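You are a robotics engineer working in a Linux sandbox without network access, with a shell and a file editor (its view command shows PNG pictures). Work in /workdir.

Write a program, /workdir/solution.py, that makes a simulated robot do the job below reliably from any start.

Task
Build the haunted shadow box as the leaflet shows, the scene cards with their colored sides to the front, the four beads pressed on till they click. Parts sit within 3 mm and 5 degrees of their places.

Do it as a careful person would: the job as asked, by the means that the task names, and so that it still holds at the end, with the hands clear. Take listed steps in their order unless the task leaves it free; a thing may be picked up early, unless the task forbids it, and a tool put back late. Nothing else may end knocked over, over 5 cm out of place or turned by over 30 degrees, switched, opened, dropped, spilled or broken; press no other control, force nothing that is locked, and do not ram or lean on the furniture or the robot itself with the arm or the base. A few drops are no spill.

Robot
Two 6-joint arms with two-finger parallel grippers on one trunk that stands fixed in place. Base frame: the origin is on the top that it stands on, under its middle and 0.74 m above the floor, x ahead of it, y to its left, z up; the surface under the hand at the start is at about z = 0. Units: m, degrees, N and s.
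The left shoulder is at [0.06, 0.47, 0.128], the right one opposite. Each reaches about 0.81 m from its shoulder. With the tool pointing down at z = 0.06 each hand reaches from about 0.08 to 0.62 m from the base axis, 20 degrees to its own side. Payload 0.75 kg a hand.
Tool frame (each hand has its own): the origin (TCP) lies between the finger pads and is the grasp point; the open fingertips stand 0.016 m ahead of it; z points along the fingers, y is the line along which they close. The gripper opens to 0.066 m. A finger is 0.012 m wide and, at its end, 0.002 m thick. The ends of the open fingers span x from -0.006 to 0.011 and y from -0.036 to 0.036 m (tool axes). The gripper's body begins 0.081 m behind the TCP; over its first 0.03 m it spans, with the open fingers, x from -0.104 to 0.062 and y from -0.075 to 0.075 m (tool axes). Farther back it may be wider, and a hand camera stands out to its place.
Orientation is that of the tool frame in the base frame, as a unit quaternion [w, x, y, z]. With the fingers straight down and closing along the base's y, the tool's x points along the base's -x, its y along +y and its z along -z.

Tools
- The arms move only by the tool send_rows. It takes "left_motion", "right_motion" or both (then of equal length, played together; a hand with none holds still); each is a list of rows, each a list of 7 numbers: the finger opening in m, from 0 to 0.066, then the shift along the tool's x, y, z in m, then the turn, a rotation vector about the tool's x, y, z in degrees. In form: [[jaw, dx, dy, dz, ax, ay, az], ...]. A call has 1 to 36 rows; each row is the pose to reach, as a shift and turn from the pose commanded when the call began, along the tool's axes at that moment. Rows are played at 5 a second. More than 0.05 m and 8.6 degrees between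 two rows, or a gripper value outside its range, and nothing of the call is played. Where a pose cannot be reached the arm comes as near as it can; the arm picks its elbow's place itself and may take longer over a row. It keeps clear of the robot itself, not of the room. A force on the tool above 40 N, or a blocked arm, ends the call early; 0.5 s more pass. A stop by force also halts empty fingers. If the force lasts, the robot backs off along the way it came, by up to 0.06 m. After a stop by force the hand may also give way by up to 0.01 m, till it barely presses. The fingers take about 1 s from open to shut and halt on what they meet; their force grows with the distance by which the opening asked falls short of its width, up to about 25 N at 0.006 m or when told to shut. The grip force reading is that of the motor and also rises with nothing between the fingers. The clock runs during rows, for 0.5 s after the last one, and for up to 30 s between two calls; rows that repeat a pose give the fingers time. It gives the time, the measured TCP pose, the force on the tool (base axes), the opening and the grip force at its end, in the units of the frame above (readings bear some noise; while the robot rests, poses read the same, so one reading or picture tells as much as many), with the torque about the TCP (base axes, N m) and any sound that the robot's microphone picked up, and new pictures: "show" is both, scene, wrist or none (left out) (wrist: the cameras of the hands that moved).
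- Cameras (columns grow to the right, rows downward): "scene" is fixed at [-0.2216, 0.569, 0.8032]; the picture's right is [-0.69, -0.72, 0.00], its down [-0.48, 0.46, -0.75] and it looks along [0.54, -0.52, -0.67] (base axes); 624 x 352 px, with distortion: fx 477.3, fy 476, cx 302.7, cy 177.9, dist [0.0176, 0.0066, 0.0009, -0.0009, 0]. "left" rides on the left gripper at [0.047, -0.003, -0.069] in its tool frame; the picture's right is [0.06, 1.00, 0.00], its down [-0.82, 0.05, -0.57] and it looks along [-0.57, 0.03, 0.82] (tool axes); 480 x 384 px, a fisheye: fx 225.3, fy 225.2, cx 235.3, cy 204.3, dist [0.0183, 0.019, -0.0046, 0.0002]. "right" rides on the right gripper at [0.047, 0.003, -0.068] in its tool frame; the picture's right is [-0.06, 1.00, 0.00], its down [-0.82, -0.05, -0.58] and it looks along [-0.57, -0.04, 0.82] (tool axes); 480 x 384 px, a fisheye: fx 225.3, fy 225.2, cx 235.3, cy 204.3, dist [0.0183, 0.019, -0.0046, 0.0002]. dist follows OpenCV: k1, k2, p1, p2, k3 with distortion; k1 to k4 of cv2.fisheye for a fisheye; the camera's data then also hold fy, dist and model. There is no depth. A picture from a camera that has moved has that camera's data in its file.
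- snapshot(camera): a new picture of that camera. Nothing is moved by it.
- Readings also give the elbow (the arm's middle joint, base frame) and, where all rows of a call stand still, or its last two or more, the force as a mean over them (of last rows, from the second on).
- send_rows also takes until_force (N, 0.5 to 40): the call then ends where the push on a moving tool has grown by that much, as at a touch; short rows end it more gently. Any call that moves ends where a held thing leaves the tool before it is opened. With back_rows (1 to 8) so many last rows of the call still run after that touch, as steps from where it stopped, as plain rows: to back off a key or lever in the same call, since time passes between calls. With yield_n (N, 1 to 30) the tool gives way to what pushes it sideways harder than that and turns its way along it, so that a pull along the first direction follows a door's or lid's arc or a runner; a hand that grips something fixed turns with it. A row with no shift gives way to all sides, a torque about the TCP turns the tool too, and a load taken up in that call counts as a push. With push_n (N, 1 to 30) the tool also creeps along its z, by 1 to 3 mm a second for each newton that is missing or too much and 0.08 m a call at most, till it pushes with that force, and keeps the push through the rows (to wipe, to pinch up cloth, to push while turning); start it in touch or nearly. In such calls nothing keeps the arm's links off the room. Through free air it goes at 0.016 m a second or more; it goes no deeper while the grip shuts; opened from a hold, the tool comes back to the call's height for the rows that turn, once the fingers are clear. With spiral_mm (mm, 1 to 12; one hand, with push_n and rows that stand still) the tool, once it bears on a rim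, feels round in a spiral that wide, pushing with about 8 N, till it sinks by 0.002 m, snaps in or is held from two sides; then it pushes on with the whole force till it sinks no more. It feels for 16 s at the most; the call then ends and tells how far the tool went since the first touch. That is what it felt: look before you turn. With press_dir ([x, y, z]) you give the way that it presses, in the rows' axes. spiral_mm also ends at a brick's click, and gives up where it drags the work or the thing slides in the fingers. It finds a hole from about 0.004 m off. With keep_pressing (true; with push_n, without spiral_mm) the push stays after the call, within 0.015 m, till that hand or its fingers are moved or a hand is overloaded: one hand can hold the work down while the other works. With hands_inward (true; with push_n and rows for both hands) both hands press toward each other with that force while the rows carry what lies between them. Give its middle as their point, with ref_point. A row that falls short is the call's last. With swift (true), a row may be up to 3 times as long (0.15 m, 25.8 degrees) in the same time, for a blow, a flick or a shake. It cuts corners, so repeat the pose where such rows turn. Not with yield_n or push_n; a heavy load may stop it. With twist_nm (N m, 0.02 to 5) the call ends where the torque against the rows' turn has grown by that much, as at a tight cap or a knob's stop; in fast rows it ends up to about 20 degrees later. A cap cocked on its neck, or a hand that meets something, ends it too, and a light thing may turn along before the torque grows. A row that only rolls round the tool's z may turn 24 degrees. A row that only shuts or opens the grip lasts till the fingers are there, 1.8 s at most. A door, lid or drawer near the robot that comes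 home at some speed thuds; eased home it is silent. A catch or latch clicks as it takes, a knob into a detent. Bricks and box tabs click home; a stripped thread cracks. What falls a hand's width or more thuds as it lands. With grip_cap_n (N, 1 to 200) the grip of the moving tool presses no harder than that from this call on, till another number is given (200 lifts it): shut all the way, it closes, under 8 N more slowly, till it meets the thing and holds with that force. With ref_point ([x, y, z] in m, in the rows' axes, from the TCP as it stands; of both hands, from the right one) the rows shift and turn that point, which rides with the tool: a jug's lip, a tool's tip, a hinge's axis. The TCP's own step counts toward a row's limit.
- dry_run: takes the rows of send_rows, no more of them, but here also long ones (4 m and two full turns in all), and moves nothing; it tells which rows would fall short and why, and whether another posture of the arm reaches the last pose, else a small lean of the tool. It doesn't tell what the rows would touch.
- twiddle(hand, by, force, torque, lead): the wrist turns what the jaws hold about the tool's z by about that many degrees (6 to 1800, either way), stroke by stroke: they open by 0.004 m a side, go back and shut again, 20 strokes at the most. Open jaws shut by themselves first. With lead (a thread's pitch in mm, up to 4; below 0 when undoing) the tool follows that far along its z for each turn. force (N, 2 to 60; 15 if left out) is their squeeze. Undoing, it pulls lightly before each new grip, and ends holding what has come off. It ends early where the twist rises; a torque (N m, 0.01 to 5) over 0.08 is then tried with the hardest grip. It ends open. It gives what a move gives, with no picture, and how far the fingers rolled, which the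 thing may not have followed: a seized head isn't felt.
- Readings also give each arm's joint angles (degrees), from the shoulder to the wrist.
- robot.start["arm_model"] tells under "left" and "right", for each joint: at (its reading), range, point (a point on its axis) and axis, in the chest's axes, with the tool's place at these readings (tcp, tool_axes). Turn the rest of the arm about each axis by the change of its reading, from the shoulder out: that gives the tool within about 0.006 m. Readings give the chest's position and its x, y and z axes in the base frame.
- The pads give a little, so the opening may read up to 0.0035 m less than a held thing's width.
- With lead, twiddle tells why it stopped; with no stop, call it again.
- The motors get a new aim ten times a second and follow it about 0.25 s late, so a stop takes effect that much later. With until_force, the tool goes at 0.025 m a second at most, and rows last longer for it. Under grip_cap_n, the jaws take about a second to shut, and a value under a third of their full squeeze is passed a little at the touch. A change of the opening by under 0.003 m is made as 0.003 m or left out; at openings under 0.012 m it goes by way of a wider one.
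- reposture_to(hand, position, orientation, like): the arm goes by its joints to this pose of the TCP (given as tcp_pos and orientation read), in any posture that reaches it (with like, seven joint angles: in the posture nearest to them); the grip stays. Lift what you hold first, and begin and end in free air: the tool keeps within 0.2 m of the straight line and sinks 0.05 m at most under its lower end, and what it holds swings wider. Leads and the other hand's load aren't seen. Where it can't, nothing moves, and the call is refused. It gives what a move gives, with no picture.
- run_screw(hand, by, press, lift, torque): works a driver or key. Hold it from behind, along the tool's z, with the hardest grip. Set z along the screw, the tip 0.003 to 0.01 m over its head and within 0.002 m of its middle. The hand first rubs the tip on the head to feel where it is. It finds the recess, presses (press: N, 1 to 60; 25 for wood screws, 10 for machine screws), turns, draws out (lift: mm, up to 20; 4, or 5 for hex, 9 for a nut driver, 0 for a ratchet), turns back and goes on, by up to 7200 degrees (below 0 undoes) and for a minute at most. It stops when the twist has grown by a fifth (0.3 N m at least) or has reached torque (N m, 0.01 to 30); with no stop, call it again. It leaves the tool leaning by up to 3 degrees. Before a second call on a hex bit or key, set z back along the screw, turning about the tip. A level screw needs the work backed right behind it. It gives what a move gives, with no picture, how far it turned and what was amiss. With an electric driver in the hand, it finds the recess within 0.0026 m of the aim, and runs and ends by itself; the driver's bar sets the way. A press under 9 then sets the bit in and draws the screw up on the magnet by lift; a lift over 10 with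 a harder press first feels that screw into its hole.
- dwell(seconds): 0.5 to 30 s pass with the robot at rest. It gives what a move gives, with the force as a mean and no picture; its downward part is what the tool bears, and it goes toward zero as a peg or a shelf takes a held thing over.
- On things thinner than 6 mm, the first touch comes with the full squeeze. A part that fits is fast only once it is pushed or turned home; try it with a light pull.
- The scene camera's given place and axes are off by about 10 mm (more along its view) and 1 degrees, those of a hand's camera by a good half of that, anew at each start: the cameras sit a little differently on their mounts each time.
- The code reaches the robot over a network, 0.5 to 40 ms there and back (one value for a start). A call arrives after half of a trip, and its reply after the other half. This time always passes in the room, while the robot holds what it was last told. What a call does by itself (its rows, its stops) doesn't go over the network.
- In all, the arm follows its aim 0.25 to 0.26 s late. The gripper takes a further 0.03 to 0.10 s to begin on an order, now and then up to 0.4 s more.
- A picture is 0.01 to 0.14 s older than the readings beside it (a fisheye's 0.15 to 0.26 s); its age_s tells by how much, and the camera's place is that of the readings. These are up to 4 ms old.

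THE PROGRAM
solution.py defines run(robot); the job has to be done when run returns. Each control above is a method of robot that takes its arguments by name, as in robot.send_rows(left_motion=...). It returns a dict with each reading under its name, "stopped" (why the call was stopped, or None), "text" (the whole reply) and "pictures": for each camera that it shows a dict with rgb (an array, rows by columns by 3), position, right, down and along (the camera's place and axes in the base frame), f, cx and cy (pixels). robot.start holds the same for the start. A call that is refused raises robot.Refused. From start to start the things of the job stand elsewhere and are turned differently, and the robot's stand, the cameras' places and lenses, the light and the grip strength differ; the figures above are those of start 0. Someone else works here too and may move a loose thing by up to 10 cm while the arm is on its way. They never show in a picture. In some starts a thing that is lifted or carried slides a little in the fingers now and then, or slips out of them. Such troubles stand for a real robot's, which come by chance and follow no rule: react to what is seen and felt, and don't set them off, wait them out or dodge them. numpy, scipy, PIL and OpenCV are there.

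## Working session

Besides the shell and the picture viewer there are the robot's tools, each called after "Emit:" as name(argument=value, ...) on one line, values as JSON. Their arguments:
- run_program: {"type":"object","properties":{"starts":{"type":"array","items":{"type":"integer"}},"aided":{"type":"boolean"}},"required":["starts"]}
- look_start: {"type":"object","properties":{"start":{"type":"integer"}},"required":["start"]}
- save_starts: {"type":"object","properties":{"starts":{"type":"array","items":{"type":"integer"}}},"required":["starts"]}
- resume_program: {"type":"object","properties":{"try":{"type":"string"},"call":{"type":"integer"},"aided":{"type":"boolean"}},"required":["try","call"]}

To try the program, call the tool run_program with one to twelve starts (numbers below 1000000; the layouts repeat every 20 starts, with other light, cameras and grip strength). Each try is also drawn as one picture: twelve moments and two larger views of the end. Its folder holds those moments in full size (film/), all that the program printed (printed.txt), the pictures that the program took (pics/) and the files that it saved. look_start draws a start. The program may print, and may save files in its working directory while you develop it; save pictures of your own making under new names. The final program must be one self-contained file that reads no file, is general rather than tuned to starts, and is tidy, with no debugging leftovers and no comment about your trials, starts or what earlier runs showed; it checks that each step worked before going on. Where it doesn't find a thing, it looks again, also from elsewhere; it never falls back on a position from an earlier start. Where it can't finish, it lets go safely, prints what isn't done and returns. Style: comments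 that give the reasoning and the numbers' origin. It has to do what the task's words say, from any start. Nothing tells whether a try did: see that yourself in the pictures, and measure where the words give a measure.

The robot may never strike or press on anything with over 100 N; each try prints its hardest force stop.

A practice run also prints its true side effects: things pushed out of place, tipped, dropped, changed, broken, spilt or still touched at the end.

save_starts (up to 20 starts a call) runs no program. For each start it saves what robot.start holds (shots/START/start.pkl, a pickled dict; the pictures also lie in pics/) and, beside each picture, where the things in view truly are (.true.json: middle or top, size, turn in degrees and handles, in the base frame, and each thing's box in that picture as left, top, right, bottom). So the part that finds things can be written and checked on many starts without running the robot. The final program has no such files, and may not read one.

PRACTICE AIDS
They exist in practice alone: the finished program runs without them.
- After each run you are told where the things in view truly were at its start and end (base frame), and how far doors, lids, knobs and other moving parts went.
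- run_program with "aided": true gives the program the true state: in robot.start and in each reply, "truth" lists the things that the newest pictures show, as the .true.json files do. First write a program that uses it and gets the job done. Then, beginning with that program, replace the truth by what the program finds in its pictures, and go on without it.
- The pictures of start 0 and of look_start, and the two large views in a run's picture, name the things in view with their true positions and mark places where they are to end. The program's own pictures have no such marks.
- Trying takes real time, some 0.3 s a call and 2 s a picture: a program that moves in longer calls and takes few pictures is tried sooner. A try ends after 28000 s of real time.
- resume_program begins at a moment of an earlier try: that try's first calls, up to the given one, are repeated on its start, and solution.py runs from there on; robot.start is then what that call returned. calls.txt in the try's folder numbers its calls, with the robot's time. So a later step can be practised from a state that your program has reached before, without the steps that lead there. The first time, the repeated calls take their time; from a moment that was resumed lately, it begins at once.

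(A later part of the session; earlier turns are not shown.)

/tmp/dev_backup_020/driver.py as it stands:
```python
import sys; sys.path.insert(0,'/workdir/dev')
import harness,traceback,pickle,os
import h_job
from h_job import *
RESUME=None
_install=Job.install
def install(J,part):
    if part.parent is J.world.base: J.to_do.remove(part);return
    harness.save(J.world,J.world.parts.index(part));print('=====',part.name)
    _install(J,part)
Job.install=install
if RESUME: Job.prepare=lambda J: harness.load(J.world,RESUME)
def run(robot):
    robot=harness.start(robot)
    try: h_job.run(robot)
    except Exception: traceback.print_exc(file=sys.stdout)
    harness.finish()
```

```bash
cd /workdir; cat dev/g_plan.py; cat dev/driver.py
```

```text
from f_world import *

SAFE_GAP = 16  # a moving arm strays up to about 10 mm from its path
SAFE_HEIGHT = 165  # over the pins, wherever the base may have been moved to
CHANGE_COST = 7  # a change of hands is as unwelcome as a squeeze through 2 mm of room


def ease(t):
    t = np.clip(t, 0, 1)
    return t * t * (3 - 2 * t)


def back(tool, distance):
    return tool @ pose(-distance * Z)


def quick_joints(arm, tool, margin=3):
    """Joint readings good enough for planning, or None if the pose is out of reach."""
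    if not within_limits(joints(arm.shoulder, tool), -12):
        return None
    q = arm.solve(tool, 2)
    return q if within_limits(q, margin) else None


class Planner:
    """Chooses grips, viewpoints and routes that the arms can reach and that keep clear of everything."""

    def __init__(self, world):
        self.world, self.known = world, {}

    def obstacles(self, *without):
        loose = [n for n in self.world.things if n not in without and all(n is not a.held for a in self.world.arms)]
        return Hulls.join([self.world.room] + [n.shape.hulls.moved(n.world()) for n in loose])

    def strain(self, arm, tools, hand, obstacles):
        """What it costs to take these tool poses in turn: infinite if one is out of reach or touches something."""
        qs = []
        for tool in tools:
            qs.append(quick_joints(arm, tool))
            if qs[-1] is None or abs(qs[-1][5] - qs[0][5]) > 90:
                return np.inf
        gap = min(arm.body(q, hand).gap(obstacles) for q in qs)
        if gap < 1.5:
            return np.inf
        room = np.minimum(np.array(qs) - JOINT_LOW, JOINT_HIGH - np.array(qs)).min(0)
        return (5 / gap) ** 2 + (6 / room.min()) ** 2 + (12 / room[2]) ** 2

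    def way_out(self, part):
        """The poses through which a part leaves its place."""
        rise = 22 if isinstance(part, (Wall, Card, Figure)) else 15
        return [part.world(), pose(rise * Z) @ part.world()]

    def pick_strain(self, arm, part, grip):
        if grip.sink and abs(part.world()[2, 0]) < 0.85:
            return np.inf
        tool = part.world() @ grip.tool
        tools = [back(tool, 60), back(tool, 25)] + [p @ grip.tool for p in self.way_out(part)]
        return self.strain(arm, tools, arm.hand_hulls(grip.jaw), self.obstacles(part))

    def way_in(self, part, angle, gate):
        """The poses through which a part comes to its seat: a gate in free air, just over the rim, and home."""
        seat = self.world.base.world() @ part.seat
        return [seat @ pose(lift, turn(angle * Z)) for lift in ((part.depth + 5) * Z + gate, (part.depth + 5) * Z, part.drop * Z)]

    def seating(self, arm, part, tool, jaw):
        """The best turn and gate for seating a part held with the tool at that pose in its frame, and the cost."""
        obstacles, hand, best = self.obstacles(part), arm.hand_hulls(jaw), (np.inf, None, None)
        for angle in part.turns:
            for gate in part.gates:
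                way = self.way_in(part, angle, gate)
                cost = self.strain(arm, [p @ tool for p in way] + [back(way[-1] @ tool, 40)], hand, obstacles)
                if cost < best[0]:
                    gap = part.shape.hulls.moved(way[0]).gap(obstacles)
                    best = min(best, (cost + (5 / max(gap, 0.1)) ** 2, angle, gate), key=lambda b: b[0])
        return best

    def round_seating(self, arm, part, grip):
        """The cost of seating with a grip. Grips that differ only by a turn of a round part are seated alike."""
        key = (arm, *np.round(grip.tool[2], 3)) if len(part.turns) > 1 else (arm, grip)
            self.known[key] = self.seating(arm, part, grip.tool, grip.jaw)[0] if grip.tool[2, 2] < 0 else np.inf

    def seatable(self, arm, part):
        """The grips with which an arm can seat a part, the best first."""
        if arm not in self.known:
            costs = [(grip.cost + self.round_seating(arm, part, grip), grip) for grip in part.grips]
            self.known[arm] = sorted((c for c in costs if c[0] < np.inf), key=lambda c: c[0])
        return self.known[arm]

    def meeting(self, giver, part, tool, jaw, grip):
        """The cost and the pose of a part, held with the tool at that pose in its frame, at which the other
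        hand can take it with the grip. The hands come from their own sides; free is a turn about y."""
        taker, obstacles, hand = giver.other, self.obstacles(part), giver.other.hand_hulls(grip.jaw)
        apart = unit((tool[:3, 3] - HAND * tool[:3, 2] - grip.tool[:3, 3] + HAND * grip.tool[:3, 2]) * giver.side)
        across = unit(np.cross(apart, 0.2 * tool[:3, 0] - tool[:3, 2] - grip.tool[:3, 2]))
        upright = np.array([across, apart, np.cross(across, apart)])
        middle, best = (tool[:3, 3] + grip.tool[:3, 3]) / 2, (np.inf, None)
        for place in ((200, -60, 290), (200, 0, 290), (200, 60, 290), (270, -60, 290), (270, 0, 290), (270, 60, 290)):
            for lean in (0, 25, 50):
                for sway, swing in ((0, 0), (-20, 0), (20, 0), (0, -25), (0, 25)):
                    rotation = turn(swing * Z) @ turn(-lean * Y) @ turn(sway * X) @ upright
                    at = pose(place - rotation @ middle, rotation)
                    if quick_joints(taker, at @ grip.tool) is None:
                        continue
                    strain = self.strain(giver, [at @ tool, back(at @ tool, 40)], giver.hand_hulls(jaw, part, tool), obstacles)
                    if strain < best[0]:
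                        held = Hulls.join([obstacles, giver.body(giver.solve(at @ tool, 2), giver.hand_hulls(jaw))])
                        strain += self.strain(taker, [back(at @ grip.tool, 70), at @ grip.tool], hand, held)
                        best = min(best, (strain, at), key=lambda b: b[0])
        return best

    def handover(self, giver, part, tool, jaw, count):
        """The first of count changes of hands after which a part can be seated: the cost of all, the part's
        pose and the other hand's grip."""
        taker = giver.other
        giving = Hulls.join([giver.hand_hulls(jaw).moved(back(tool, d)) for d in (0, 40)])
        wanted = self.seatable(taker, part) if count == 1 else [(g.cost, g) for g in part.spare_grips if not g.sink]
        for cost, grip in sorted(wanted, key=lambda w: w[0]):
            if min(taker.hand_hulls(grip.jaw).moved(back(grip.tool, d)).gap(giving) for d in (0, 25, 60)) < 6:
                continue
            if count > 1:
                if (taker, grip, count) not in self.known:
                    self.known[taker, grip, count] = self.handover(taker, part, grip.tool, grip.jaw, count - 1)[0]
                cost += self.known[taker, grip, count]
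            if cost < np.inf:
                strain, at = self.meeting(giver, part, tool, jaw, grip)
                if at is not None:
                    return cost + strain, at, grip
        return np.inf, None, None

    def first_grip(self, part):
        """The cost, the arm and the grip with which a part is best taken, and how often it then changes hands.
        If no grip leads to its seat, any will do: it can be set down the handier way up."""
        self.known = {}
        picks = sorted(((grip.cost + self.pick_strain(arm, part, grip), arm, grip)
                        for arm in self.world.arms for grip in part.grips + part.spare_grips), key=lambda p: p[0])
        best = (np.inf, *picks[0][1:], 0) if picks[0][0] < np.inf else (np.inf, None, None, 0)
        for count in (0, 1, 2):
            for cost, arm, grip in picks:
                cost += CHANGE_COST * count
                if cost >= best[0] - 2 * count:
                    break
                cost += self.handover(arm, part, grip.tool, grip.jaw, count)[0] if count else self.round_seating(arm, part, grip)
                best = min(best, (cost, arm, grip, count), key=lambda b: b[0])
        return best

    def next_hand(self, arm):
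        """What it costs to seat the held part, and None if that is best done as it is held; else its pose
        and the other hand's grip for a change."""
        self.known, part, tool = {}, arm.held, arm.grasp()
        best = (self.seating(arm, part, tool, arm.grip.jaw)[0] if tool[2, 2] < 0 else np.inf, None)
        for count in (1, 2):
            if best[0] > (CHANGE_COST + 2) * count:
                cost, at, grip = self.handover(arm, part, tool, arm.grip.jaw, count)
                best = min(best, (cost + CHANGE_COST * count, (at, grip)), key=lambda b: b[0])
        return best

    def pusher(self, part, spot, shifts, usual=None):
        """The arm, its pose and the point of its shut fingertips (in the tool's frame) with which a spot of a
        part is best pushed on and led through the shifts: as upright as can be. None if there is none."""
        obstacles, hand, best = self.obstacles(part), self.world.left.hand_hulls(0), (np.inf, None)
        for arm in self.world.arms:
            for heading in range(0, 360, 15):
                for lean in (0, 8, 16, 24, 32, 40, -8, -16, -24, -32, -40):
                    rotation = turn(heading * Z) @ turn(-lean * Y) @ DOWN
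                    point = np.array([PAD[0] - 4 * np.sign(np.round(rotation[2, 0], 3)), 0, FINGER[0, 2]])
                    tool = pose(spot - rotation @ point, rotation)
                    cost = (lean / 15) ** 2 + (arm is not usual)
                    if cost < best[0]:
                        cost += self.strain(arm, [pose(shift) @ tool for shift in shifts], hand, obstacles)
                        cost += np.abs(joints(arm.shoulder, tool) - arm.q).max() / 200
                        best = min(best, (cost, (arm, tool, point)), key=lambda b: b[0])
        return best[1]

    def dragging(self, part):
        """The level shift that brings a part farthest into the open without its running into anything, and
        the fingertip for it, which bears on the middle of the part's bulk."""
        world, obstacles, ways = part.world(), self.obstacles(part), []
        low, high = max(part.shape.boxes, key=lambda bounds: np.prod(bounds[1] - bounds[0]))
        spot = apply(world, (low + high) / 2) + min((high - low) / 2 / (np.abs(world[2, :3]) + 1e-6)) * Z
        gap = lambda shift: part.shape.hulls.moved(pose(shift + 3 * Z) @ world).gap(obstacles)
        for heading in range(0, 360, 15):
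            for length in range(10, 101, 10):
                shift = length * turn(heading * Z) @ X
                if gap(shift) < min(gap(0 * X), 0) - 1:
                    break
                end = apply(world, part.middle) + shift
                floor = self.world.under(end[None], part)[0]
                room = Hulls(box(end * [1, 1, 0] + floor * Z + 60 * Z - 1, end + 130 * Z)).gap(obstacles)
                beside = Hulls(box(end * [1, 1, 0] + floor * Z + 4 * Z - 1, end + 9 * Z)).gap(
                    Hulls(obstacles.corners[obstacles.corners[..., 2].max(1) > floor + 1]))
                ways.append((min(room, beside, 55) - length / 10, shift))
        for _, shift in sorted(ways, key=lambda way: -way[0])[:12]:
            pusher = self.pusher(part, spot, [40 * Z, 0 * Z, shift / 2, shift, shift + 40 * Z])
            if pusher:
                return shift, *pusher
        raise Setback(f"there is no way to take the {part.name}")

    def resting_place(self, arm):
        """The tool's pose that brings a held part down to a free patch of the table, the handiest way up
        that can be reached."""
        part, grasp, best = arm.held, arm.grasp(), (np.inf, None)
        obstacles, hand = self.obstacles(), arm.hand_hulls(arm.grip.jaw)
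        for rest in [*part.rests, *part.tilts()]:
            for heading in range(0, 360, 45):
                for spin in part.turns if rest.any() else [0]:
                    rotation = turn(heading * Z) @ turn(rest) @ turn(spin * Z)
                    for x, y in ((130, 120), (130, 200), (130, 280), (200, 400), (280, 500), (360, 500)):
                        at = pose((x, arm.side * y, 2 - (part.corners @ rotation[2]).min()), rotation)
                        tools = [at @ grasp, pose(40 * Z) @ at @ grasp, back(at @ grasp, 45)]
                        strain = self.strain(arm, tools, hand, obstacles) if tools[0][2, 2] < -0.3 else np.inf
                        if strain < best[0] and part.shape.hulls.moved(pose(15 * Z) @ at).gap(obstacles) > 12:
                            best = (strain, at @ grasp)
            if best[1] is not None:
                return best[1]
        raise Setback(f"there is no free place for the {part.name}")

    def route(self, arm, goal, partner=True):
        """Joint readings, a row each, along an arc to the goal, or None. The arcs differ in how far they lift
        the hand; if none will do, they are bent at random."""
        hand, start, obstacles = arm.load(), arm.q, self.obstacles()
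        if partner:
            obstacles = Hulls.join([obstacles, arm.other.body(arm.other.q, arm.other.load())])
        ends = [arm.body(q, hand) for q in (start, goal)]
        ends = [(body.corners[:-2].mean((0, 1)), body.gap(obstacles), body.corners[..., 2].min()) for body in ends]
        t, random, best = np.linspace(0, 1, 61)[:, None], np.random.default_rng(0), (-np.inf, None)
        for trial, lift in enumerate([0, 5, 10, 16, 23, 31, 40] + list(random.uniform(5, 35, 50))):
            delay, bump = min(lift / 70, 0.25), ease(t / 0.4) * ease((1 - t) / 0.4)
            path = start + (goal - start) * ease((t - delay) / (1 - 2 * delay))
            # The shoulder lifts until the upper arm stands upright, then the elbow; the wrist keeps the hand's slant.
            wanted = bump[:, 0] * lift
            by_shoulder = np.minimum(wanted, 6 * np.logaddexp(0, (path[:, 1] + 4) / 6))
            by_elbow = 1.2 * (wanted - by_shoulder)
            path[:, 1] -= by_shoulder
            path[:, 2] -= by_elbow
            path[:, 4] += (by_shoulder + by_elbow) * np.cos(np.radians(path[:, 3]))
            if trial > 6:
                path += bump * random.normal(size=6) * [12, 8, 15, 15, 15, 25]
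            path = np.clip(path, np.minimum(JOINT_LOW + 2, np.minimum(start, goal)), np.maximum(JOINT_HIGH - 2, np.maximum(start, goal)))
            path, spare = self.rows(arm, path), np.inf
            for q in np.vstack([path, (np.vstack([start, path[:-1]]) + path) / 2])[random.permutation(2 * len(path))]:
                body = arm.body(q, hand)
                middle, lowest = body.corners[:-2].mean((0, 1)), body.corners[..., 2].min()
                aside = [norm((middle - end[0])[:2]) for end in ends]
                gap = min([SAFE_GAP] + [end[1] - 2.5 + 0.2 * max(d - 15, 0) for end, d in zip(ends, aside)])
                height = min([SAFE_HEIGHT] + [end[2] - 25 + 0.8 * d for end, d in zip(ends, aside)])
                spare = min(spare, body.gap(obstacles) - gap, max(lowest - height, -2))
                if spare <= best[0]:
                    break
            best = max(best, (spare, path), key=lambda b: b[0])
            if best[0] >= 0 or trial >= 6 and best[0] >= -2:
                break
        return best[1] if best[0] > -5 else None

    @staticmethod
    def rows(arm, path):
        """Space a path into rows of at most 32 mm and 6.5 degrees that start and end gently."""
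        tools = np.array([links(arm.shoulder, q)[0] for q in path])
        shifts = np.linalg.norm(np.diff(tools[:, :3, 3], axis=0), axis=1)
        turns = np.degrees(Rotation.from_matrix(tools[:-1, :3, :3].transpose(0, 2, 1) @ tools[1:, :3, :3]).magnitude())
        length = np.r_[0, np.cumsum(np.max([shifts / 32, turns / 6.5, np.abs(np.diff(path, axis=0)).max(1) / 9], 0) + 1e-6)]
        speed = np.r_[0.25, 0.6, np.ones(int(np.ceil(max(length[-1] - 1.7, 0)))), 0.6, 0.25]
        return np.array([np.interp(np.cumsum(speed) / speed.sum() * length[-1], length, column) for column in path.T]).T

    def vantage(self, arm, points, keep_clear=(), ranges=(130, 170, 220, 280), elevations=(15, 30, 45, 60), taken=()):
        """Joint readings from which an arm's camera sees most of the points, from near by and from another
        side than the eyes already taken; None if there are none."""
        middle, hand = points.mean(0), arm.hand_hulls(OPEN) if not arm.held else arm.load()
        obstacles = Hulls.join([self.obstacles(), *keep_clear])
        scene = [n for n in self.world.scene if arm.tool not in n.chain()]
        choices = []
        for heading in range(0, 360, 20):
            for elevation in elevations:
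                way = turn(heading * Z) @ turn(-elevation * Y) @ X
                fresh = min([1] + [0.3 + norm(np.cross(way, unit(eye - middle))) for eye in taken])
                choices += [(fresh * 200 / (100 + distance), middle + distance * way) for distance in ranges]
        best = (0, None)
        for worth, eye in sorted(choices, key=lambda c: -c[0]):
            if worth <= best[0]:
                break
            seen = None
            for roll in (0, 40, -40, 80, -80, 180):
                # The fingers fill the picture's lower half, so the points go 20 degrees above its middle.
                sight = unit(middle - eye)
                right = unit(np.cross(Z, sight))
                axes = np.array([right, np.cross(sight, right), sight]).T @ turn(roll * Z) @ turn(-20 * X)
                q = quick_joints(arm, pose(eye, axes) @ inverse(arm.camera.local), 6)
                if q is None:
                    continue
                seen = 1 - hidden(points, eye, scene).mean() if seen is None else seen
                value = worth * seen ** 2 - 0.0006 * np.abs(q - arm.q).max()
                if value > best[0] and arm.body(q, hand).gap(obstacles) > SAFE_GAP + 4:
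                    best = (value, q)
        return best[1]
import sys; sys.path.insert(0,'/workdir/dev')
import harness,traceback,pickle,os
import h_job
from h_job import *
h=harness.h
RESUME=None
ONLY=None   # part indices
DROPS={}    # part index: count
_install=Job.install
def install(J,part):
    w=J.world;k=w.parts.index(part)
    if not h.world: h.world=w;h.drops={w.parts[i]:n for i,n in DROPS.items()}
    if part.parent is w.base and not part.lost or ONLY and k not in ONLY: J.to_do.remove(part);return
    harness.save(w,k);print('=====',part.name)
    try: _install(J,part)
    except Setback as e:
        if not DROPS: raise
        print('FAILED',e);J.recover();J.persist('letting go',J.let_go);part.lost=True
Job.install=install
_go=Job.go_along
def go(arm,path):
    h.travelling=True
    try: _go(arm,path)
    finally: h.travelling=False
Job.go_along=staticmethod(go)
def traced(name):
    f=getattr(Job,name)
    def g(J,*a):
        t=[(x['name'],np.round(np.array(x['centre'])*1000),np.round(np.array(x['size'])*1000),x['yaw']) for x in h.truth or [] if getattr(a[0],'name','?').split()[0] in x['name']] if name=='pick' else ''
        print('STEP',name,getattr(a[0],'name',''),f'[{h.n}] pic {len(h.log)}',t if name=='pick' and a[0].was_lost else '',apply(a[0].world(),a[0].middle).round() if name=='pick' and a[0].was_lost else '')
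        if name=='find': a[0].was_lost=True
        return f(J,*a)
    setattr(Job,name,g)
Part.was_lost=False
for n in ('find','pick','hand_over','examine','set_down','drag'):
    if hasattr(Job,n): traced(n)
if RESUME: Job.prepare=lambda J: harness.load(J.world,RESUME)
if ONLY or DROPS: Job.inspect=lambda J: None
def run(robot):
    h.rng=np.random.default_rng(int(robot.start['pictures']['left']['rgb'].sum()))
    robot=harness.start(robot)
    try: h_job.run(robot)
    except Exception: traceback.print_exc(file=sys.stdout)
    harness.finish()
```

```bash
cd /workdir; awk '/===== cat/,/===== bat/' runs/023_start11/dbg.txt | cut -c1-200 | grep -v "^fit\|^look\|^  " | head -70; cat dev/sum2.sh; cat dev/t_find.py
```

```text
===== cat
STEP pick cat [662] pic 197  
cat: the tray has moved
STEP pick cat [667] pic 199  
grip cat 2.9 4.0 29.7
STEP hand_over right [674] pic 200  
DROP cat row 17 of 28
[675] send_rows: dropped it (practice) | right joints allow a turn about the tool's z of: [90.0, -250.0] heard: thud stops so far: 1, the hardest at 46 N 
cat: the right arm dropped it (practice)
STEP find cat [677] pic 200  
dbg [ 218. -136.    8.] 0.53 [121  46 106  21] [ 213. -138.   13.] [-0.13 -0.99  0.05]
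STEP pick cat [689] pic 205 [('cat figure', array([274., -84., 139.]), array([30.,  4., 58.]), -24.0)] [ 213. -138.   13.]
STEP drag cat [689] pic 205  
dbg drag [-43.3 -25.    0. ] right [ 204.31 -126.99   40.09] [ 0.28 -0.   -0.96]
STEP find cat [695] pic 205  
dbg [ 306. -144.   30.] 0.44 [ 94  22  72 102] [ 327. -114.   37.] [-0.57  0.79  0.23]
dbg [266. -64.  30.] 0.63 [ 37   6  44 104] [266. -87.  29.] [-0.32 -0.88 -0.35]
STEP pick cat [713] pic 214 [('cat figure', array([274., -84., 139.]), array([30.,  4., 58.]), -24.0)] [266. -87.  29.]
STEP drag cat [713] pic 214  
cat: there is no way to take the cat
STEP pick cat [713] pic 214 [('cat figure', array([274., -84., 139.]), array([30.,  4., 58.]), -24.0)] [266. -87.  29.]
STEP drag cat [713] pic 214  
cat: there is no way to take the cat
STEP pick cat [713] pic 214 [('cat figure', array([274., -84., 139.]), array([30.,  4., 58.]), -24.0)] [266. -87.  29.]
STEP drag cat [713] pic 214  
cat: there is no way to take the cat
STEP pick cat [713] pic 214 [('cat figure', array([274., -84., 139.]), array([30.,  4., 58.]), -24.0)] [266. -87.  29.]
STEP drag cat [713] pic 214  
cat: there is no way to take the cat
FAILED cat: given up
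checkpoint 17 call 714
===== bat
# drop-recovery summary: sum2.sh RUN [starts]
for d in /workdir/runs/$1_start${2:-*}; do echo "== $(basename $d)"; grep -v "^  \[\|^      \|^grip\|^hover\|^probe\|^seen\|^end\|^press\|^checkpoint\|^rocked\|^slid\|^=====\|dropped it\|^STEP pick [a-z ]*\[[0-9]*\] pic [0-9]*  $\|heard.*snap" $d/dbg.txt | sed 's/array//g; s/ figure//; s/  */ /g; s/\. / /g; s/\.\]/]/g; s/\.,/,/g; s/STEP //' | awk '/^DROP/{on=1} on{print}' | sed 's/\]), (\[[0-9, ]*\]), /] /' | cut -c1-${3:-125}; done
"""offline search cases"""
import pickle,sys,time
from t_hold import *
CASES=[('022_start0',15,40,225,(298,-141,24)),('022_start1',15,31,108,(201,-3,2)),('022_start1',16,109,117,(239,-139,23)),
 ('022_start2',16,58,95,(180,-187,11)),('022_start3',15,35,112,(188,-129,15)),('022_start0',0,13,17,(386,-49,44)),
 ('022_start2',0,13,29,(342,-376,45)),('022_start0',14,25,29,(238,-233,30)),('022_start3',14,21,25,(274,-179,43))]
logs={}
def log(run):
    if run not in logs: logs.clear();logs[run]=pickle.load(open(f'../runs/{run}/log.pkl','rb'))
    return logs[run]
def still(run,k,pics):
    L=log(run);vs=[]
    for i in pics:
        v=load([L[i]])[0];v.camera=Node('camera',v.camera.world());v.i=i;vs.append(v)
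    for p in w.parts:
        P=p.local[:3,3];p.hang(min(w.boards,key=lambda b:norm(b.local[:3,3]-P)))
    part=w.parts[k];part.lost=True;part.parent=None
    return vs,part
def seeing(run,k,a,b,P,near=260):
    out=[]
    for i in range(a,b):
        (v,),part=still(run,k,[i]);P=np.array(P,float);c=v.pixels(P[None])[0];eye=v.camera.world()[:3,3];d=norm(eye-P)
        if d<near and 30<c[0]<450 and 30<c[1]<354 and v.open[int(c[1]),int(c[0])]==1 and not hidden(P[None]+5*Z,eye,w.things)[0]: out.append((round(d),i))
    return sorted(out)
def rectify(v,P,half=35,px=420):
    g=(np.indices((px,px))-px/2+.5)*2*half/px
    pts=np.dstack([0*g[0]+2*np.sign(apply(inverse(P),v.camera.world()[:3,3])[0]),g[1],-g[0]+13])
    return lookup(v.raw,v.pixels(apply(P,pts.reshape(-1,3))).reshape(px,px,2))
```

```bash
cd /workdir; cat dev/d_vision.py
```

```text
from scipy.linalg import eigh
from b_shape import *


class Node:
    """A frame that hangs on a parent frame (or on the world), with the shape that it carries."""

    def __init__(self, name, local, parent=None, shape=None):
        self.name, self.local, self.parent, self.shape = name, local, parent, shape

    def world(self):
        return self.local if self.parent is None else self.parent.world() @ self.local

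    def chain(self):
        return [self] + (self.parent.chain() if self.parent else [])

    def hang(self, parent):
        """Change the parent and stay in place."""
        here = self.world()
        self.parent, self.local = parent, here if parent is None else inverse(parent.world()) @ here


def variances(spread):
    return np.diag(np.maximum(np.ravel(spread), 0.01) ** 2)


def lookup(image, pixels):
    flat = pixels.reshape(-1, pixels.shape[-2], 2).astype(np.float32)
    out = cv2.remap(image, flat[..., 0], flat[..., 1], cv2.INTER_LINEAR, borderMode=cv2.BORDER_REPLICATE)
    return out.reshape(pixels.shape[:-1] + image.shape[2:])


def paint_match(rgb, paint):
    """0 to 1: how well white-balanced colours agree with paints. The 0.05 keeps the grain of dark
    places out of the ratios."""
    log = np.log(np.maximum(rgb, 0) + 0.05)
    red, blue, leeway, least, most = np.moveaxis(PAINT_TABLE[paint], -1, 0)
    light = rgb.mean(-1)
    off = ((log[..., 0] - log[..., 1] - red) ** 2 + (log[..., 2] - log[..., 1] - blue) ** 2 / 2) / leeway ** 2
    return np.exp(-0.5 * (off + (np.maximum(least - light, 0) / 0.06) ** 2 + (np.maximum(light - most, 0) / 0.1) ** 2))


class View:
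    """A picture of a hand's fisheye camera, and the node of that camera."""

    def __init__(self, picture, camera):
        self.camera, self.raw = camera, picture["rgb"]
        self.focal = np.array([picture["f"], picture["fy"]])
        self.centre = np.array([picture["cx"], picture["cy"]])
        self.dist = np.array(picture["dist"], float)
        rgb = cv2.GaussianBlur(self.raw.astype(np.float32), (0, 0), 0.6)
        self.rgb = rgb / self.white(rgb)
        rows, columns = np.indices(rgb.shape[:2])
        # The lens lights a circle 1.19 focal lengths in radius.
        self.open = (np.hypot(columns - self.centre[0], rows - self.centre[1]) < 1.14 * self.focal[0]).astype(np.float32)
        self.open[:3], self.open[-3:], self.open[:, :3], self.open[:, -3:] = 0, 0, 0, 0
        self.own = set()
        self.maps = {}

    @staticmethod
    def white(rgb):
        """The colour of the table, the room's walls and the leaflet: the bright pixels with the most blue."""
        pixels = rgb[::4, ::4].reshape(-1, 3) + 1
        pixels = pixels[pixels[:, 2] >= np.percentile(pixels[:, 2], 88)]
        return np.median(pixels, 0)

    def project(self, points):
        """Pixels of points in the camera's frame."""
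        r = np.hypot(points[..., 0], points[..., 1]) + 1e-9
        t = np.arctan2(r, points[..., 2])
        k, t2 = self.dist.astype(points.dtype), t * t
        scale = t * (1 + t2 * (k[0] + t2 * (k[1] + t2 * (k[2] + t2 * k[3])))) / r
        return points[..., :2] * scale[..., None] * self.focal.astype(points.dtype) + self.centre.astype(points.dtype)

    def pixels(self, world_points):
        return self.project(apply(inverse(self.camera.world()), world_points))

    def cover(self, world_points, margin):
        """Blank out what a convex body close to the lens hides. Lines bend in a fisheye picture, so the
        hull is taken in a flat projection and then bent."""
        points = apply(inverse(self.camera.world()), world_points)
        hull = cv2.convexHull((points[:, :2] / np.maximum(points[:, 2:], 1)).astype(np.float32), returnPoints=False)[:, 0]
        rays = unit(points[hull])
        t = np.linspace(0, 1, 12)[None, :, None]
        outline = self.project((rays[:, None] * (1 - t) + np.roll(rays, -1, 0)[:, None] * t).reshape(-1, 3))
        outline = np.round(outline * 16).astype(np.int32)
        cv2.fillPoly(self.open, [outline], 0, shift=4)
        cv2.polylines(self.open, [outline], True, 0, 2 * margin + 1, shift=4)

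    def edge_map(self, blur):
        """Edges as a field of doubled angles: a model edge scores where it runs along them, while
        clutter averages out."""
        if "edges" not in self.maps:
            log = np.log(self.rgb + 0.08)
            light = log.mean(2, keepdims=True)
            channels = np.concatenate([light, 1.5 * (log - light)], 2)
            gx, gy = (cv2.Sobel(channels, cv2.CV_32F, i, 1 - i) / 8 for i in (1, 0))
            xx, xy, yy = (gx * gx).sum(2), (gx * gy).sum(2), (gy * gy).sum(2)
            self.maps["edges"] = np.dstack([xx - yy, 2 * xy]) * (self.open / (xx + yy + 0.04 ** 2))[..., None]
        if blur not in self.maps:
            self.maps[blur] = cv2.GaussianBlur(self.maps["edges"], (0, 0), blur) * np.sqrt(1 + blur ** 2 / 2).astype(np.float32)
        return self.maps[blur]

    def heed_only(self, paint, things):
        """Keep only those edges in the edge map that border on a paint and are none of the known things'."""
        free, t = cv2.erode(self.open, np.ones((5, 5))), np.linspace(0, 1, 12)[:, None]
        faces = Hulls.join([node.shape.hulls.moved(node.world()) for node in things]).corners[:, Hulls.FACES, None]
        cv2.polylines(free, np.int32(self.pixels(faces * (1 - t) + np.roll(faces, -1, 2) * t).reshape(-1, 48, 2)), True, 0, 3)
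        for pixel in np.vstack([Outline(self, node, things).place()[1] for node in things]):
            cv2.circle(free, np.int32(pixel + 0.5), 2, 0, -1)
        self.edge_map(1)
        edges = self.maps["edges"] * (free * cv2.dilate(paint_match(self.rgb, paint), np.ones((3, 3))))[..., None]
        self.maps = {"edges": edges * np.linalg.norm(edges, axis=2, keepdims=True)}

    def knots(self, size):
        """Where edges run all ways within about size pixels, as those of a thing do and those of a gap don't."""
        edges, blur = self.maps["edges"], lambda image, share: cv2.GaussianBlur(image, (0, 0), share * size)
        return np.sqrt(np.abs(size * blur(blur(np.linalg.norm(edges, axis=2), 0.1) - np.linalg.norm(blur(edges, 0.1), axis=2), 0.2)))

    def paint_map(self, paint, blur):
        if ("paint", paint) not in self.maps:
            self.maps["paint", paint] = (paint_match(self.rgb, paint) * self.open + 0.3 * (1 - self.open)).astype(np.float32)
        if (paint, blur) not in self.maps:
            self.maps[paint, blur] = cv2.GaussianBlur(self.maps["paint", paint], (0, 0), blur)
        return self.maps[paint, blur]


def hidden(points, eye, nodes, own=None):
    """Which world points lie behind the boxes of these nodes. The boxes of the points' own node are
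    shrunk so that its surface stays in view, the others are grown to keep off their outlines."""
    out = np.zeros(len(points), bool)
    for node in nodes:
        if not len(node.shape.boxes):
            continue
        back = inverse(node.world())
        start, ends = apply(back, eye), apply(back, points)
        grow = -0.3 if node is own else 0.6
        low, high = node.shape.boxes[:, 0] - grow, node.shape.boxes[:, 1] + grow
        rate = 1 / (ends - start + 1e-9)
        a, b = (low.min(0) - start) * rate, (high.max(0) - start) * rate
        near = np.flatnonzero(np.minimum(a, b).max(1) < np.minimum(np.maximum(a, b).min(1), 1))
        if len(near):
            a, b = (low - start) * rate[near, None], (high - start) * rate[near, None]
            enter, leave = np.minimum(a, b).max(2), np.maximum(a, b).min(2)
            out[near] |= ((enter < leave) & (enter < 1) & (leave > 0)).any(1)
    return out


def marks_in_view(view, node, scene):
    """The world points and paints of a node's colour marks that face the camera and aren't hidden."""
    world, marks, eye = node.world(), node.shape.marks, view.camera.world()[:3, 3]
    at = apply(world, marks[:, :3])
    seen = (unit(eye - at) * (marks[:, 3:6] @ world[:3, :3].T)).sum(1) > 0.1
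    return np.c_[at, marks[:, 6]][seen & ~hidden(at, eye, [n for n in scene if n not in view.own], node)]


def colour_match(views, node, scene):
    """0 to 1: how well the views show a node's colours; 0.5 if they show none of its marks."""
    matches = [np.array([0.5])]
    for view in views:
        marks = marks_in_view(view, node, scene)
        if len(marks):
            pixels = view.pixels(marks[:, :3])[None]
            match = paint_match(lookup(view.rgb, pixels)[0], marks[:, 3].astype(int))
            matches.append(match[lookup(view.open, pixels)[0] > 0.99])
    return np.concatenate(matches).mean()


class Outline:
    """The edge points of a node that a view should show."""

    def __init__(self, view, node, scene, masked=True):
        self.view, self.node = view, node
        shape, world = node.shape, node.world()
        eye = view.camera.world()[:3, 3]
        self.index = np.arange(len(shape.at))
        at = self.local_points()
        sight = apply(inverse(world), eye) - at
        distance = np.linalg.norm(sight, axis=1)
        sight = sight / distance[:, None]
        face, other = (sight * shape.face).sum(1), (sight * shape.other).sum(1)
        is_round = shape.radius != 0
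        # An edge between two faces that are both in view is faint; it counts only where the narrower
        # face is 4 pixels wide, so that it isn't mixed up with the outline beside it.
        crease = (np.minimum(face, other) > 0) & ~is_round
        wide = np.minimum(face, other) * shape.width * view.focal[0] / distance > 4
        keep = is_round | ((np.maximum(face, other) > 0.03) & (~crease | wide | (shape.width > 90)))
        keep &= np.abs((sight * shape.along).sum(1)) < 0.96
        # The way from the edge into the face that is turned more to the camera.
        first = ((face > other) | (shape.dark > 0))[:, None]
        front, rear = np.where(first, shape.face, shape.other), np.where(first, shape.other, shape.face)
        inward = np.where(is_round[:, None], shape.at - at, front * (front * rear).sum(1)[:, None] - rear)
        self.index, self.inward, self.crease = np.flatnonzero(keep), unit(inward[keep]), crease[keep]
        points, pixels, _ = self.place()
        seen = np.ones(len(points), bool)
        if len(points):
            seen = ~hidden(points, eye, [n for n in scene if n not in view.own], node)
            if masked:
                seen &= lookup(view.open, pixels[None])[0] > 0.99
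        self.keep(seen)

    def keep(self, which):
        self.index, self.inward, self.crease = self.index[which], self.inward[which], self.crease[which]

    def local_points(self):
        shape, i = self.node.shape, self.index
        at, radius = shape.at[i], shape.radius[i, None]
        sight = apply(inverse(self.node.world()), self.view.camera.world()[:3, 3]) - at
        sight[:, 2] = 0
        lean = np.minimum(np.abs(radius) / (np.linalg.norm(sight, axis=1, keepdims=True) + 1e-9), 1)
        sight = unit(sight)
        return at + radius * np.sqrt(1 - lean ** 2) * np.cross(Z, sight) + np.abs(radius) * lean * sight

    def place(self):
        """World points, their pixels, and the edges' outward normals in the picture."""
        local, world = self.local_points(), self.node.world()
        to_camera = inverse(self.view.camera.world()) @ world
        pixels, along, inward = self.view.project(apply(to_camera, np.array(
            [local, local + 0.1 * self.node.shape.along[self.index], local + 0.1 * self.inward])))
        normal = unit((along - pixels)[:, ::-1] * [1, -1])
        normal *= np.where(((inward - pixels) * normal).sum(1) > 0, -1, 1)[:, None]
        return apply(world, local), pixels, normal

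    def measure(self, reach):
        """Seek each edge in the picture, up to reach pixels along its normal."""
        shape, view = self.node.shape, self.view
        _, pixels, normal = self.place()
        n = int(2 * reach)
        steps = np.arange(-n - 5, n + 6) * 0.5
        line = pixels[:, None] + normal[:, None] * steps[:, None]
        side = 1.3 * (normal[:, ::-1] * [1, -1])[:, None]
        colour = (lookup(view.rgb, line) + lookup(view.rgb, line + side) + lookup(view.rgb, line - side)) / 3
        step = colour[:, 6:-2] - colour[:, 2:-6]
        slope = np.linalg.norm(colour[:, 5:-3] - colour[:, 3:-5], axis=2)
        # A change of hue counts for more than one of brightness, which may be a shadow.
        ratio = step / (colour[:, 4:-4] + 0.1)
        light = ratio.mean(2)
        contrast = np.sqrt(light ** 2 + 3 * ((ratio - light[..., None]) ** 2).sum(2))
        merit = contrast / (contrast + 0.15) * (contrast > 0.05)
        merit *= 0.1 + 0.9 * paint_match(colour[:, :-8], shape.paint[self.index, None]) ** 0.5
        merit *= (shape.dark[self.index, None] == 0) | (light < 0)
        before, peak, after = slope[:, :-2], slope[:, 1:-1], slope[:, 2:]
        steps = steps[5:-5]
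        merit = merit[:, 1:-1] * ((peak >= before) & (peak > after))
        best = np.argmax(merit * np.exp(-0.5 * (steps / (0.6 * reach)) ** 2), 1)
        i = np.arange(len(best))
        before, peak, after = before[i, best], peak[i, best], after[i, best]
        offset = steps[best] + 0.25 * np.clip((after - before) / (2 * peak - before - after + 1e-9), -1, 1)
        self.found, self.normal = pixels + normal * offset[:, None], normal
        self.merit = merit[i, best]

    def residual(self):
        """World points, how far (pixels) the found edges lie from them, and how that changes with them."""
        points = apply(self.node.world(), self.local_points())
        back = inverse(self.view.camera.world())
        moved = self.view.project(apply(back, points + 0.01 * np.vstack([[0, 0, 0], np.eye(3)])[:, None]))
        self.miss = ((self.found - moved[0]) * self.normal).sum(1)
        return points, self.miss, (((moved[1:] - moved[0]) * self.normal).sum(2) / 0.01).T

    def good(self):
        return (np.abs(self.miss) < 0.9) & (self.merit > 0.12)


class Fit:
    """Moves the free nodes until the edges of the targets lie on those in the views.

    covariance tells how far the free nodes may lie from where they are when the fit is made: six rows a
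    node, shift and turn in its own axes. scene holds all that can hide something."""

    def __init__(self, views, targets, free, covariance, scene):
        self.views, self.targets, self.free, self.scene = views, targets, free, scene
        self.stiffness, self.covariance = np.linalg.inv(covariance), covariance
        self.prior, self.outlines = self.state(), []

    def state(self):
        return [node.local.copy() for node in self.free]

    def restore(self, state):
        for node, local in zip(self.free, state):
            node.local = local.copy()

    def drift(self):
        return np.concatenate([twist_of(inverse(p) @ node.local) for node, p in zip(self.free, self.prior)])

    def look(self):
        outlines = [Outline(view, node, self.scene) for view in self.views for node in self.targets]
        self.outlines = [o for o in outlines if len(o.index)]

    def rows(self, outline):
        points, miss, gradient = outline.residual()
        jacobian = np.zeros((len(miss), 6 * len(self.free)))
        for k, node in enumerate(self.free):
            sign = (node in outline.node.chain()) - (node in outline.view.camera.chain())
            if sign:
                world = node.world()
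                jacobian[:, 6 * k:6 * k + 3] = sign * gradient @ world[:3, :3]
                jacobian[:, 6 * k + 3:6 * k + 6] = sign * np.radians(np.cross(points - world[:3, 3], gradient) @ world[:3, :3])
        return jacobian, miss

    def run(self, reaches=(5, 3, 2, 1.5)):
        for k, reach in enumerate(reaches):
            if k in (0, len(reaches) - 2):
                self.look()
            for outline in self.outlines:
                outline.measure(reach)
            for scale in (0.4 * reach, 0.25 * reach):
                matrix, pull = self.stiffness.copy(), -self.stiffness @ self.drift()
                for outline in self.outlines:
                    jacobian, miss = self.rows(outline)
                    # Neighbouring points share their errors, so each counts as good to 0.7 pixels only.
                    weight = outline.merit / (1 + (miss / scale) ** 2) / 0.7 ** 2
                    matrix += jacobian.T @ (jacobian * weight[:, None])
                    pull += jacobian.T @ (miss * weight)
                self.covariance = np.linalg.inv(matrix)
                for node, step in zip(self.free, (self.covariance @ pull).reshape(-1, 6)):
                    node.local = node.local @ twist(step)
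        for outline in self.outlines:
            outline.residual()
        return self

    def support(self, *nodes):
        """The share of the edge points in view that lie on an edge in the pictures, and how many are in view."""
        good = np.concatenate([np.zeros(0)] + [o.good() for o in self.outlines if not nodes or o.node in nodes])
        return good.sum() / max(len(good), 1), len(good)

    def weakest_support(self):
        """That share among the points that hold the free node in the direction in which it is least borne out.
        A part that is fitted to some long straight edge has none along it."""
        jacobian = np.vstack([np.zeros((0, 6))] + [self.rows(outline)[0] for outline in self.outlines])
        good = jacobian[np.concatenate([np.zeros(0, bool)] + [outline.good() for outline in self.outlines])]
        return eigh(good.T @ good + 1e-3 * np.eye(6), jacobian.T @ jacobian + 1e-3 * np.eye(6))[0][0]

    def merit(self):
        share, count = self.support()
        return share ** 2 * count


class Match:
    """Scores how well the targets' edges and colours would agree with the views if the mover, a node that
    they hang on, were shifted and turned. It is coarse, but fast enough for thousands of trials."""

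    def __init__(self, views, targets, mover, scene):
        random, frame, self.sets = np.random.default_rng(0), mover.world(), []
        for view in views:
            eye = view.camera.world()
            edges, marks = [], []
            for node in targets:
                outline = Outline(view, node, scene, masked=False)
                points, _, normal = outline.place()
                plain = ~outline.crease | (node.shape.dark[outline.index] > 0)
                edges.append(np.c_[points, normal[:, 0] ** 2 - normal[:, 1] ** 2, 2 * normal[:, 0] * normal[:, 1]][plain])
                marks.append(marks_in_view(view, node, scene))
            edges, marks = random.permutation(np.vstack(edges))[:140], random.permutation(np.vstack(marks))[:60]
            sign = (mover in targets[0].chain()) - (mover in view.camera.chain())
            if sign and len(edges):
                points = apply(inverse(frame), np.vstack([edges[:, :3], marks[:, :3]])).astype(np.float32)
                self.sets.append((view, sign, inverse(eye) @ frame, points, edges[:, 3:].astype(np.float32), marks[:, 3].astype(int)))

    def score(self, trials, blur):
        rotations, total = Rotation.from_rotvec(trials[:, 3:], degrees=True).as_matrix(), np.zeros(len(trials))
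        for view, sign, to_camera, points, angles, paints in self.sets:
            r, t = rotations, trials[:, :3]
            if sign < 0:
                r = r.transpose(0, 2, 1)
                t = -np.einsum("nij,nj->ni", r, t)
            r, t = (to_camera[:3, :3] @ r).astype(np.float32), apply(to_camera, t).astype(np.float32)
            pixels = view.project(points @ r.transpose(0, 2, 1) + t[:, None])
            total += (lookup(view.edge_map(blur), pixels[:, :len(angles)]) * angles).sum(2).mean(1)
            for paint in set(paints):
                total += lookup(view.paint_map(paint, blur), pixels[:, len(angles):][:, paints == paint]).sum(1) * 0.7 / len(paints)
        return total / max(len(self.sets), 1)

    def apart(self, a, b):
        """How many pixels two trials lie apart in the first view."""
        view, sign, to_camera, points = self.sets[0][:4]
        at = [view.project(apply(to_camera @ (twist(x) if sign > 0 else inverse(twist(x))), points[::5])) for x in (a, b)]
        return np.median(np.linalg.norm(at[0] - at[1], axis=1))


def candidates(views, targets, mover, doubt, scene, count=1500, keep=3):
    """Poses of the mover, which may be off with the covariance doubt, at which the targets agree best with
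    the views: a random search that narrows round the best few."""
    random, root, match = np.random.default_rng(0), np.linalg.cholesky(doubt), Match(views, targets, mover, scene)
    if not match.sets:
        return [mover.local.copy()]
    whiten = np.linalg.inv(root).T

    def score(trials, blur):
        return match.score(trials, blur) - 0.01 * ((trials @ whiten) ** 2).sum(1)

    # The search starts as blurred as its trials lie apart in the picture.
    extent = np.sqrt(sum(match.apart(np.zeros(6), step) ** 2 for step in root.T))
    blurs = [b for b in (8.0, 5.0, 3.0) if b < 0.25 * extent] + [2.0, 1.2]
    trials = random.normal(size=(count, 6)) @ root.T
    trials[0] = 0
    seeds = []
    for trial in trials[np.argsort(-score(trials, blurs[0]))[:count // 10]]:
        if len(seeds) < keep and all(match.apart(trial, seed) > 1.5 * blurs[0] for seed in seeds):
            seeds.append(trial)
    results = []
    for mean in seeds:
        covariance = doubt * min(0.6, 2.5 * blurs[0] / extent) ** 2
        for blur in np.repeat(blurs, 2):
            trials = mean + random.normal(size=(130, 6)) @ np.linalg.cholesky(covariance + 1e-9 * np.eye(6)).T
            trials[0] = mean
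            scores = score(trials, blur)
            elite = trials[np.argsort(-scores)[:14]]
            covariance = 0.35 * covariance + 0.75 * (elite - mean).T @ (elite - mean) / len(elite)
            mean = elite[:7].mean(0)
        results.append((-scores.max(), mover.local @ twist(mean)))
    return [local for _, local in sorted(results, key=lambda r: r[0])]
```

```bash
cd /workdir; ls runs/023_start11/fit | sed -n 196,216p | tr '\n' ' '; cat dev/t_at.py; cat dev/t_hold.py | head -30; cat dev/t_sheet.py
```

```text
202_right.jpg 203_right.jpg 204_right.jpg 205_right.jpg 206_right.jpg 207_right.jpg 208_right.jpg 209_right.jpg 210_right.jpg 211_right.jpg 212_right.jpg 213_right.jpg 214_right.jpg 215_right.jpg 216_right.jpg 217_right.jpg 218_right.jpg 219_right.jpg 220_right.jpg 221_left.jpg 222_right.jpg """crops round a world point: t_at.py run 'pics' 'x,y,z' half_mm cols px"""
import sys,pickle
from t_hold import *
def crops(run,pics,P,half,px):
    L=pickle.load(open(f'../runs/{run}/log.pkl','rb'));out=[]
    for i in pics:
        v=load([L[i]])[0];c=v.pixels(np.array([P],float))[0];d=norm(v.camera.world()[:3,3]-P);r=half*v.focal[0]/d;s=px/2/r
        if not(10<c[0]<470 and 10<c[1]<374) or v.open[int(c[1]),int(c[0])]<1: continue
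        im=cv2.warpAffine(L[i]['rgb'],np.array([[-s,0,px/2+s*c[0]],[0,-s,px/2+s*c[1]]]),(px,px),flags=cv2.INTER_CUBIC)
        im=np.clip((im/255.)**.8*280,0,255).astype(np.uint8);cv2.putText(im,f"{run[-6:]} {i} d{d:.0f}",(5,15),0,.5,(255,255,0),1);out.append((d,im))
    return out
if __name__=='__main__':
    ims=[]
    for run,pics,P,n in eval(sys.argv[1]):
        c=crops(run,pics,np.array(P,float),float(sys.argv[2]),int(sys.argv[4]));c=sorted(c,key=lambda x:x[0]);ims+=[c[int(k)][1] for k in np.linspace(0,len(c)-1,n)]
    cols=int(sys.argv[3])
    while len(ims)%cols: ims.append(ims[0]*0)
    cv2.imwrite('/workdir/v/a.png',np.vstack([np.hstack(ims[i:i+cols]) for i in range(0,len(ims),cols)])[:,:,::-1])
"""replay check_hold: false alarms and synthetic slides. t_hold.py 'glob' 'names' [slide]"""
import pickle,glob,sys,re
from h_job import *
from t_plan import world
np.set_printoptions(precision=1,suppress=True,linewidth=200)
w=world(0);rng=np.random.default_rng(0);SL=len(sys.argv)>3
def load(ps):
    nodes=w.boards+w.parts
    for n,(_,P) in zip(nodes,ps[0]['poses']): n.parent=None;n.local=P.copy();n.lost=False
    rest=[P for _,P in ps[0]['poses'][len(nodes):]]
    for a,k in zip(w.arms,(0,3)):
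        a.tool.local=rest[k];a.held=None
        for f,P in zip(a.fingers,rest[k+1:k+3]): f.local=inverse(rest[k])@P
    vs=[]
    for p in ps:
        a=w.arms[p['hand']=='right'];a.camera.local=p['mount'];v=a.mask_fingers(a.view(p));v.arm=a;vs.append(v)
    return vs
if __name__=='__main__':
  res={}
  for d in sorted(glob.glob('../runs/'+sys.argv[1])):
    L=pickle.load(open(d+'/log.pkl','rb'));T=open(d+'/dbg.txt').read()
    for k,sec in re.findall(r'checkpoint (\d+) call \d+\n(.*?)(?=checkpoint|\Z)',T,re.S):
        part=w.parts[int(k)]
        if not any(n in part.name for n in sys.argv[2].split(',')): continue
        last=None
        for pics,slid in re.findall(r'fit pics (\[[\d, ]*\])[^\n]*\n(?:      [^\n]*\n)*slid \[([^\]]*)\]',sec):
            ps=[L[i] for i in eval(pics)];vs=load(ps);arm=vs[-1].arm;slid=np.array(slid.split(),float)
            arm.pinch.local=pose(PAD);part.hang(arm.pinch);arm.held=part
            arm.pinch.local=true=pose(PAD)@inverse(twist(slid)) if norm(slid)>4 else pose(PAD)
            if norm(slid)>4 and SL: continue
import sys,pickle,lib,numpy as np,cv2
L=pickle.load(open(sys.argv[1]+'/log.pkl','rb'));idx=eval(sys.argv[2]);cols=int(sys.argv[3]);sc=float(sys.argv[4]) if len(sys.argv)>4 else 1
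ims=[]
for i in idx:
    im=np.ascontiguousarray(L[i]['rgb'][::-1,::-1]);im=cv2.resize(im,None,fx=sc,fy=sc,interpolation=cv2.INTER_CUBIC);cv2.putText(im,f"{i} {L[i]['hand']}",(5,20),0,.6,(255,255,0),2);ims.append(im)
while len(ims)%cols: ims.append(ims[0]*0)
cv2.imwrite('/workdir/v/a.png',np.vstack([np.hstack(ims[i:i+cols]) for i in range(0,len(ims),cols)])[:,:,::-1]);print(len(L))
```

```bash
cd /workdir/dev; OMP_NUM_THREADS=1 python3 t_at.py "[('023_start11',range(200,206),(213,-138,13),3),('023_start11',range(206,215),(266,-87,29),3),('023_start11',range(200,215),(274,-84,139),3)]" 55 3 330
```

```text
(no output)
```

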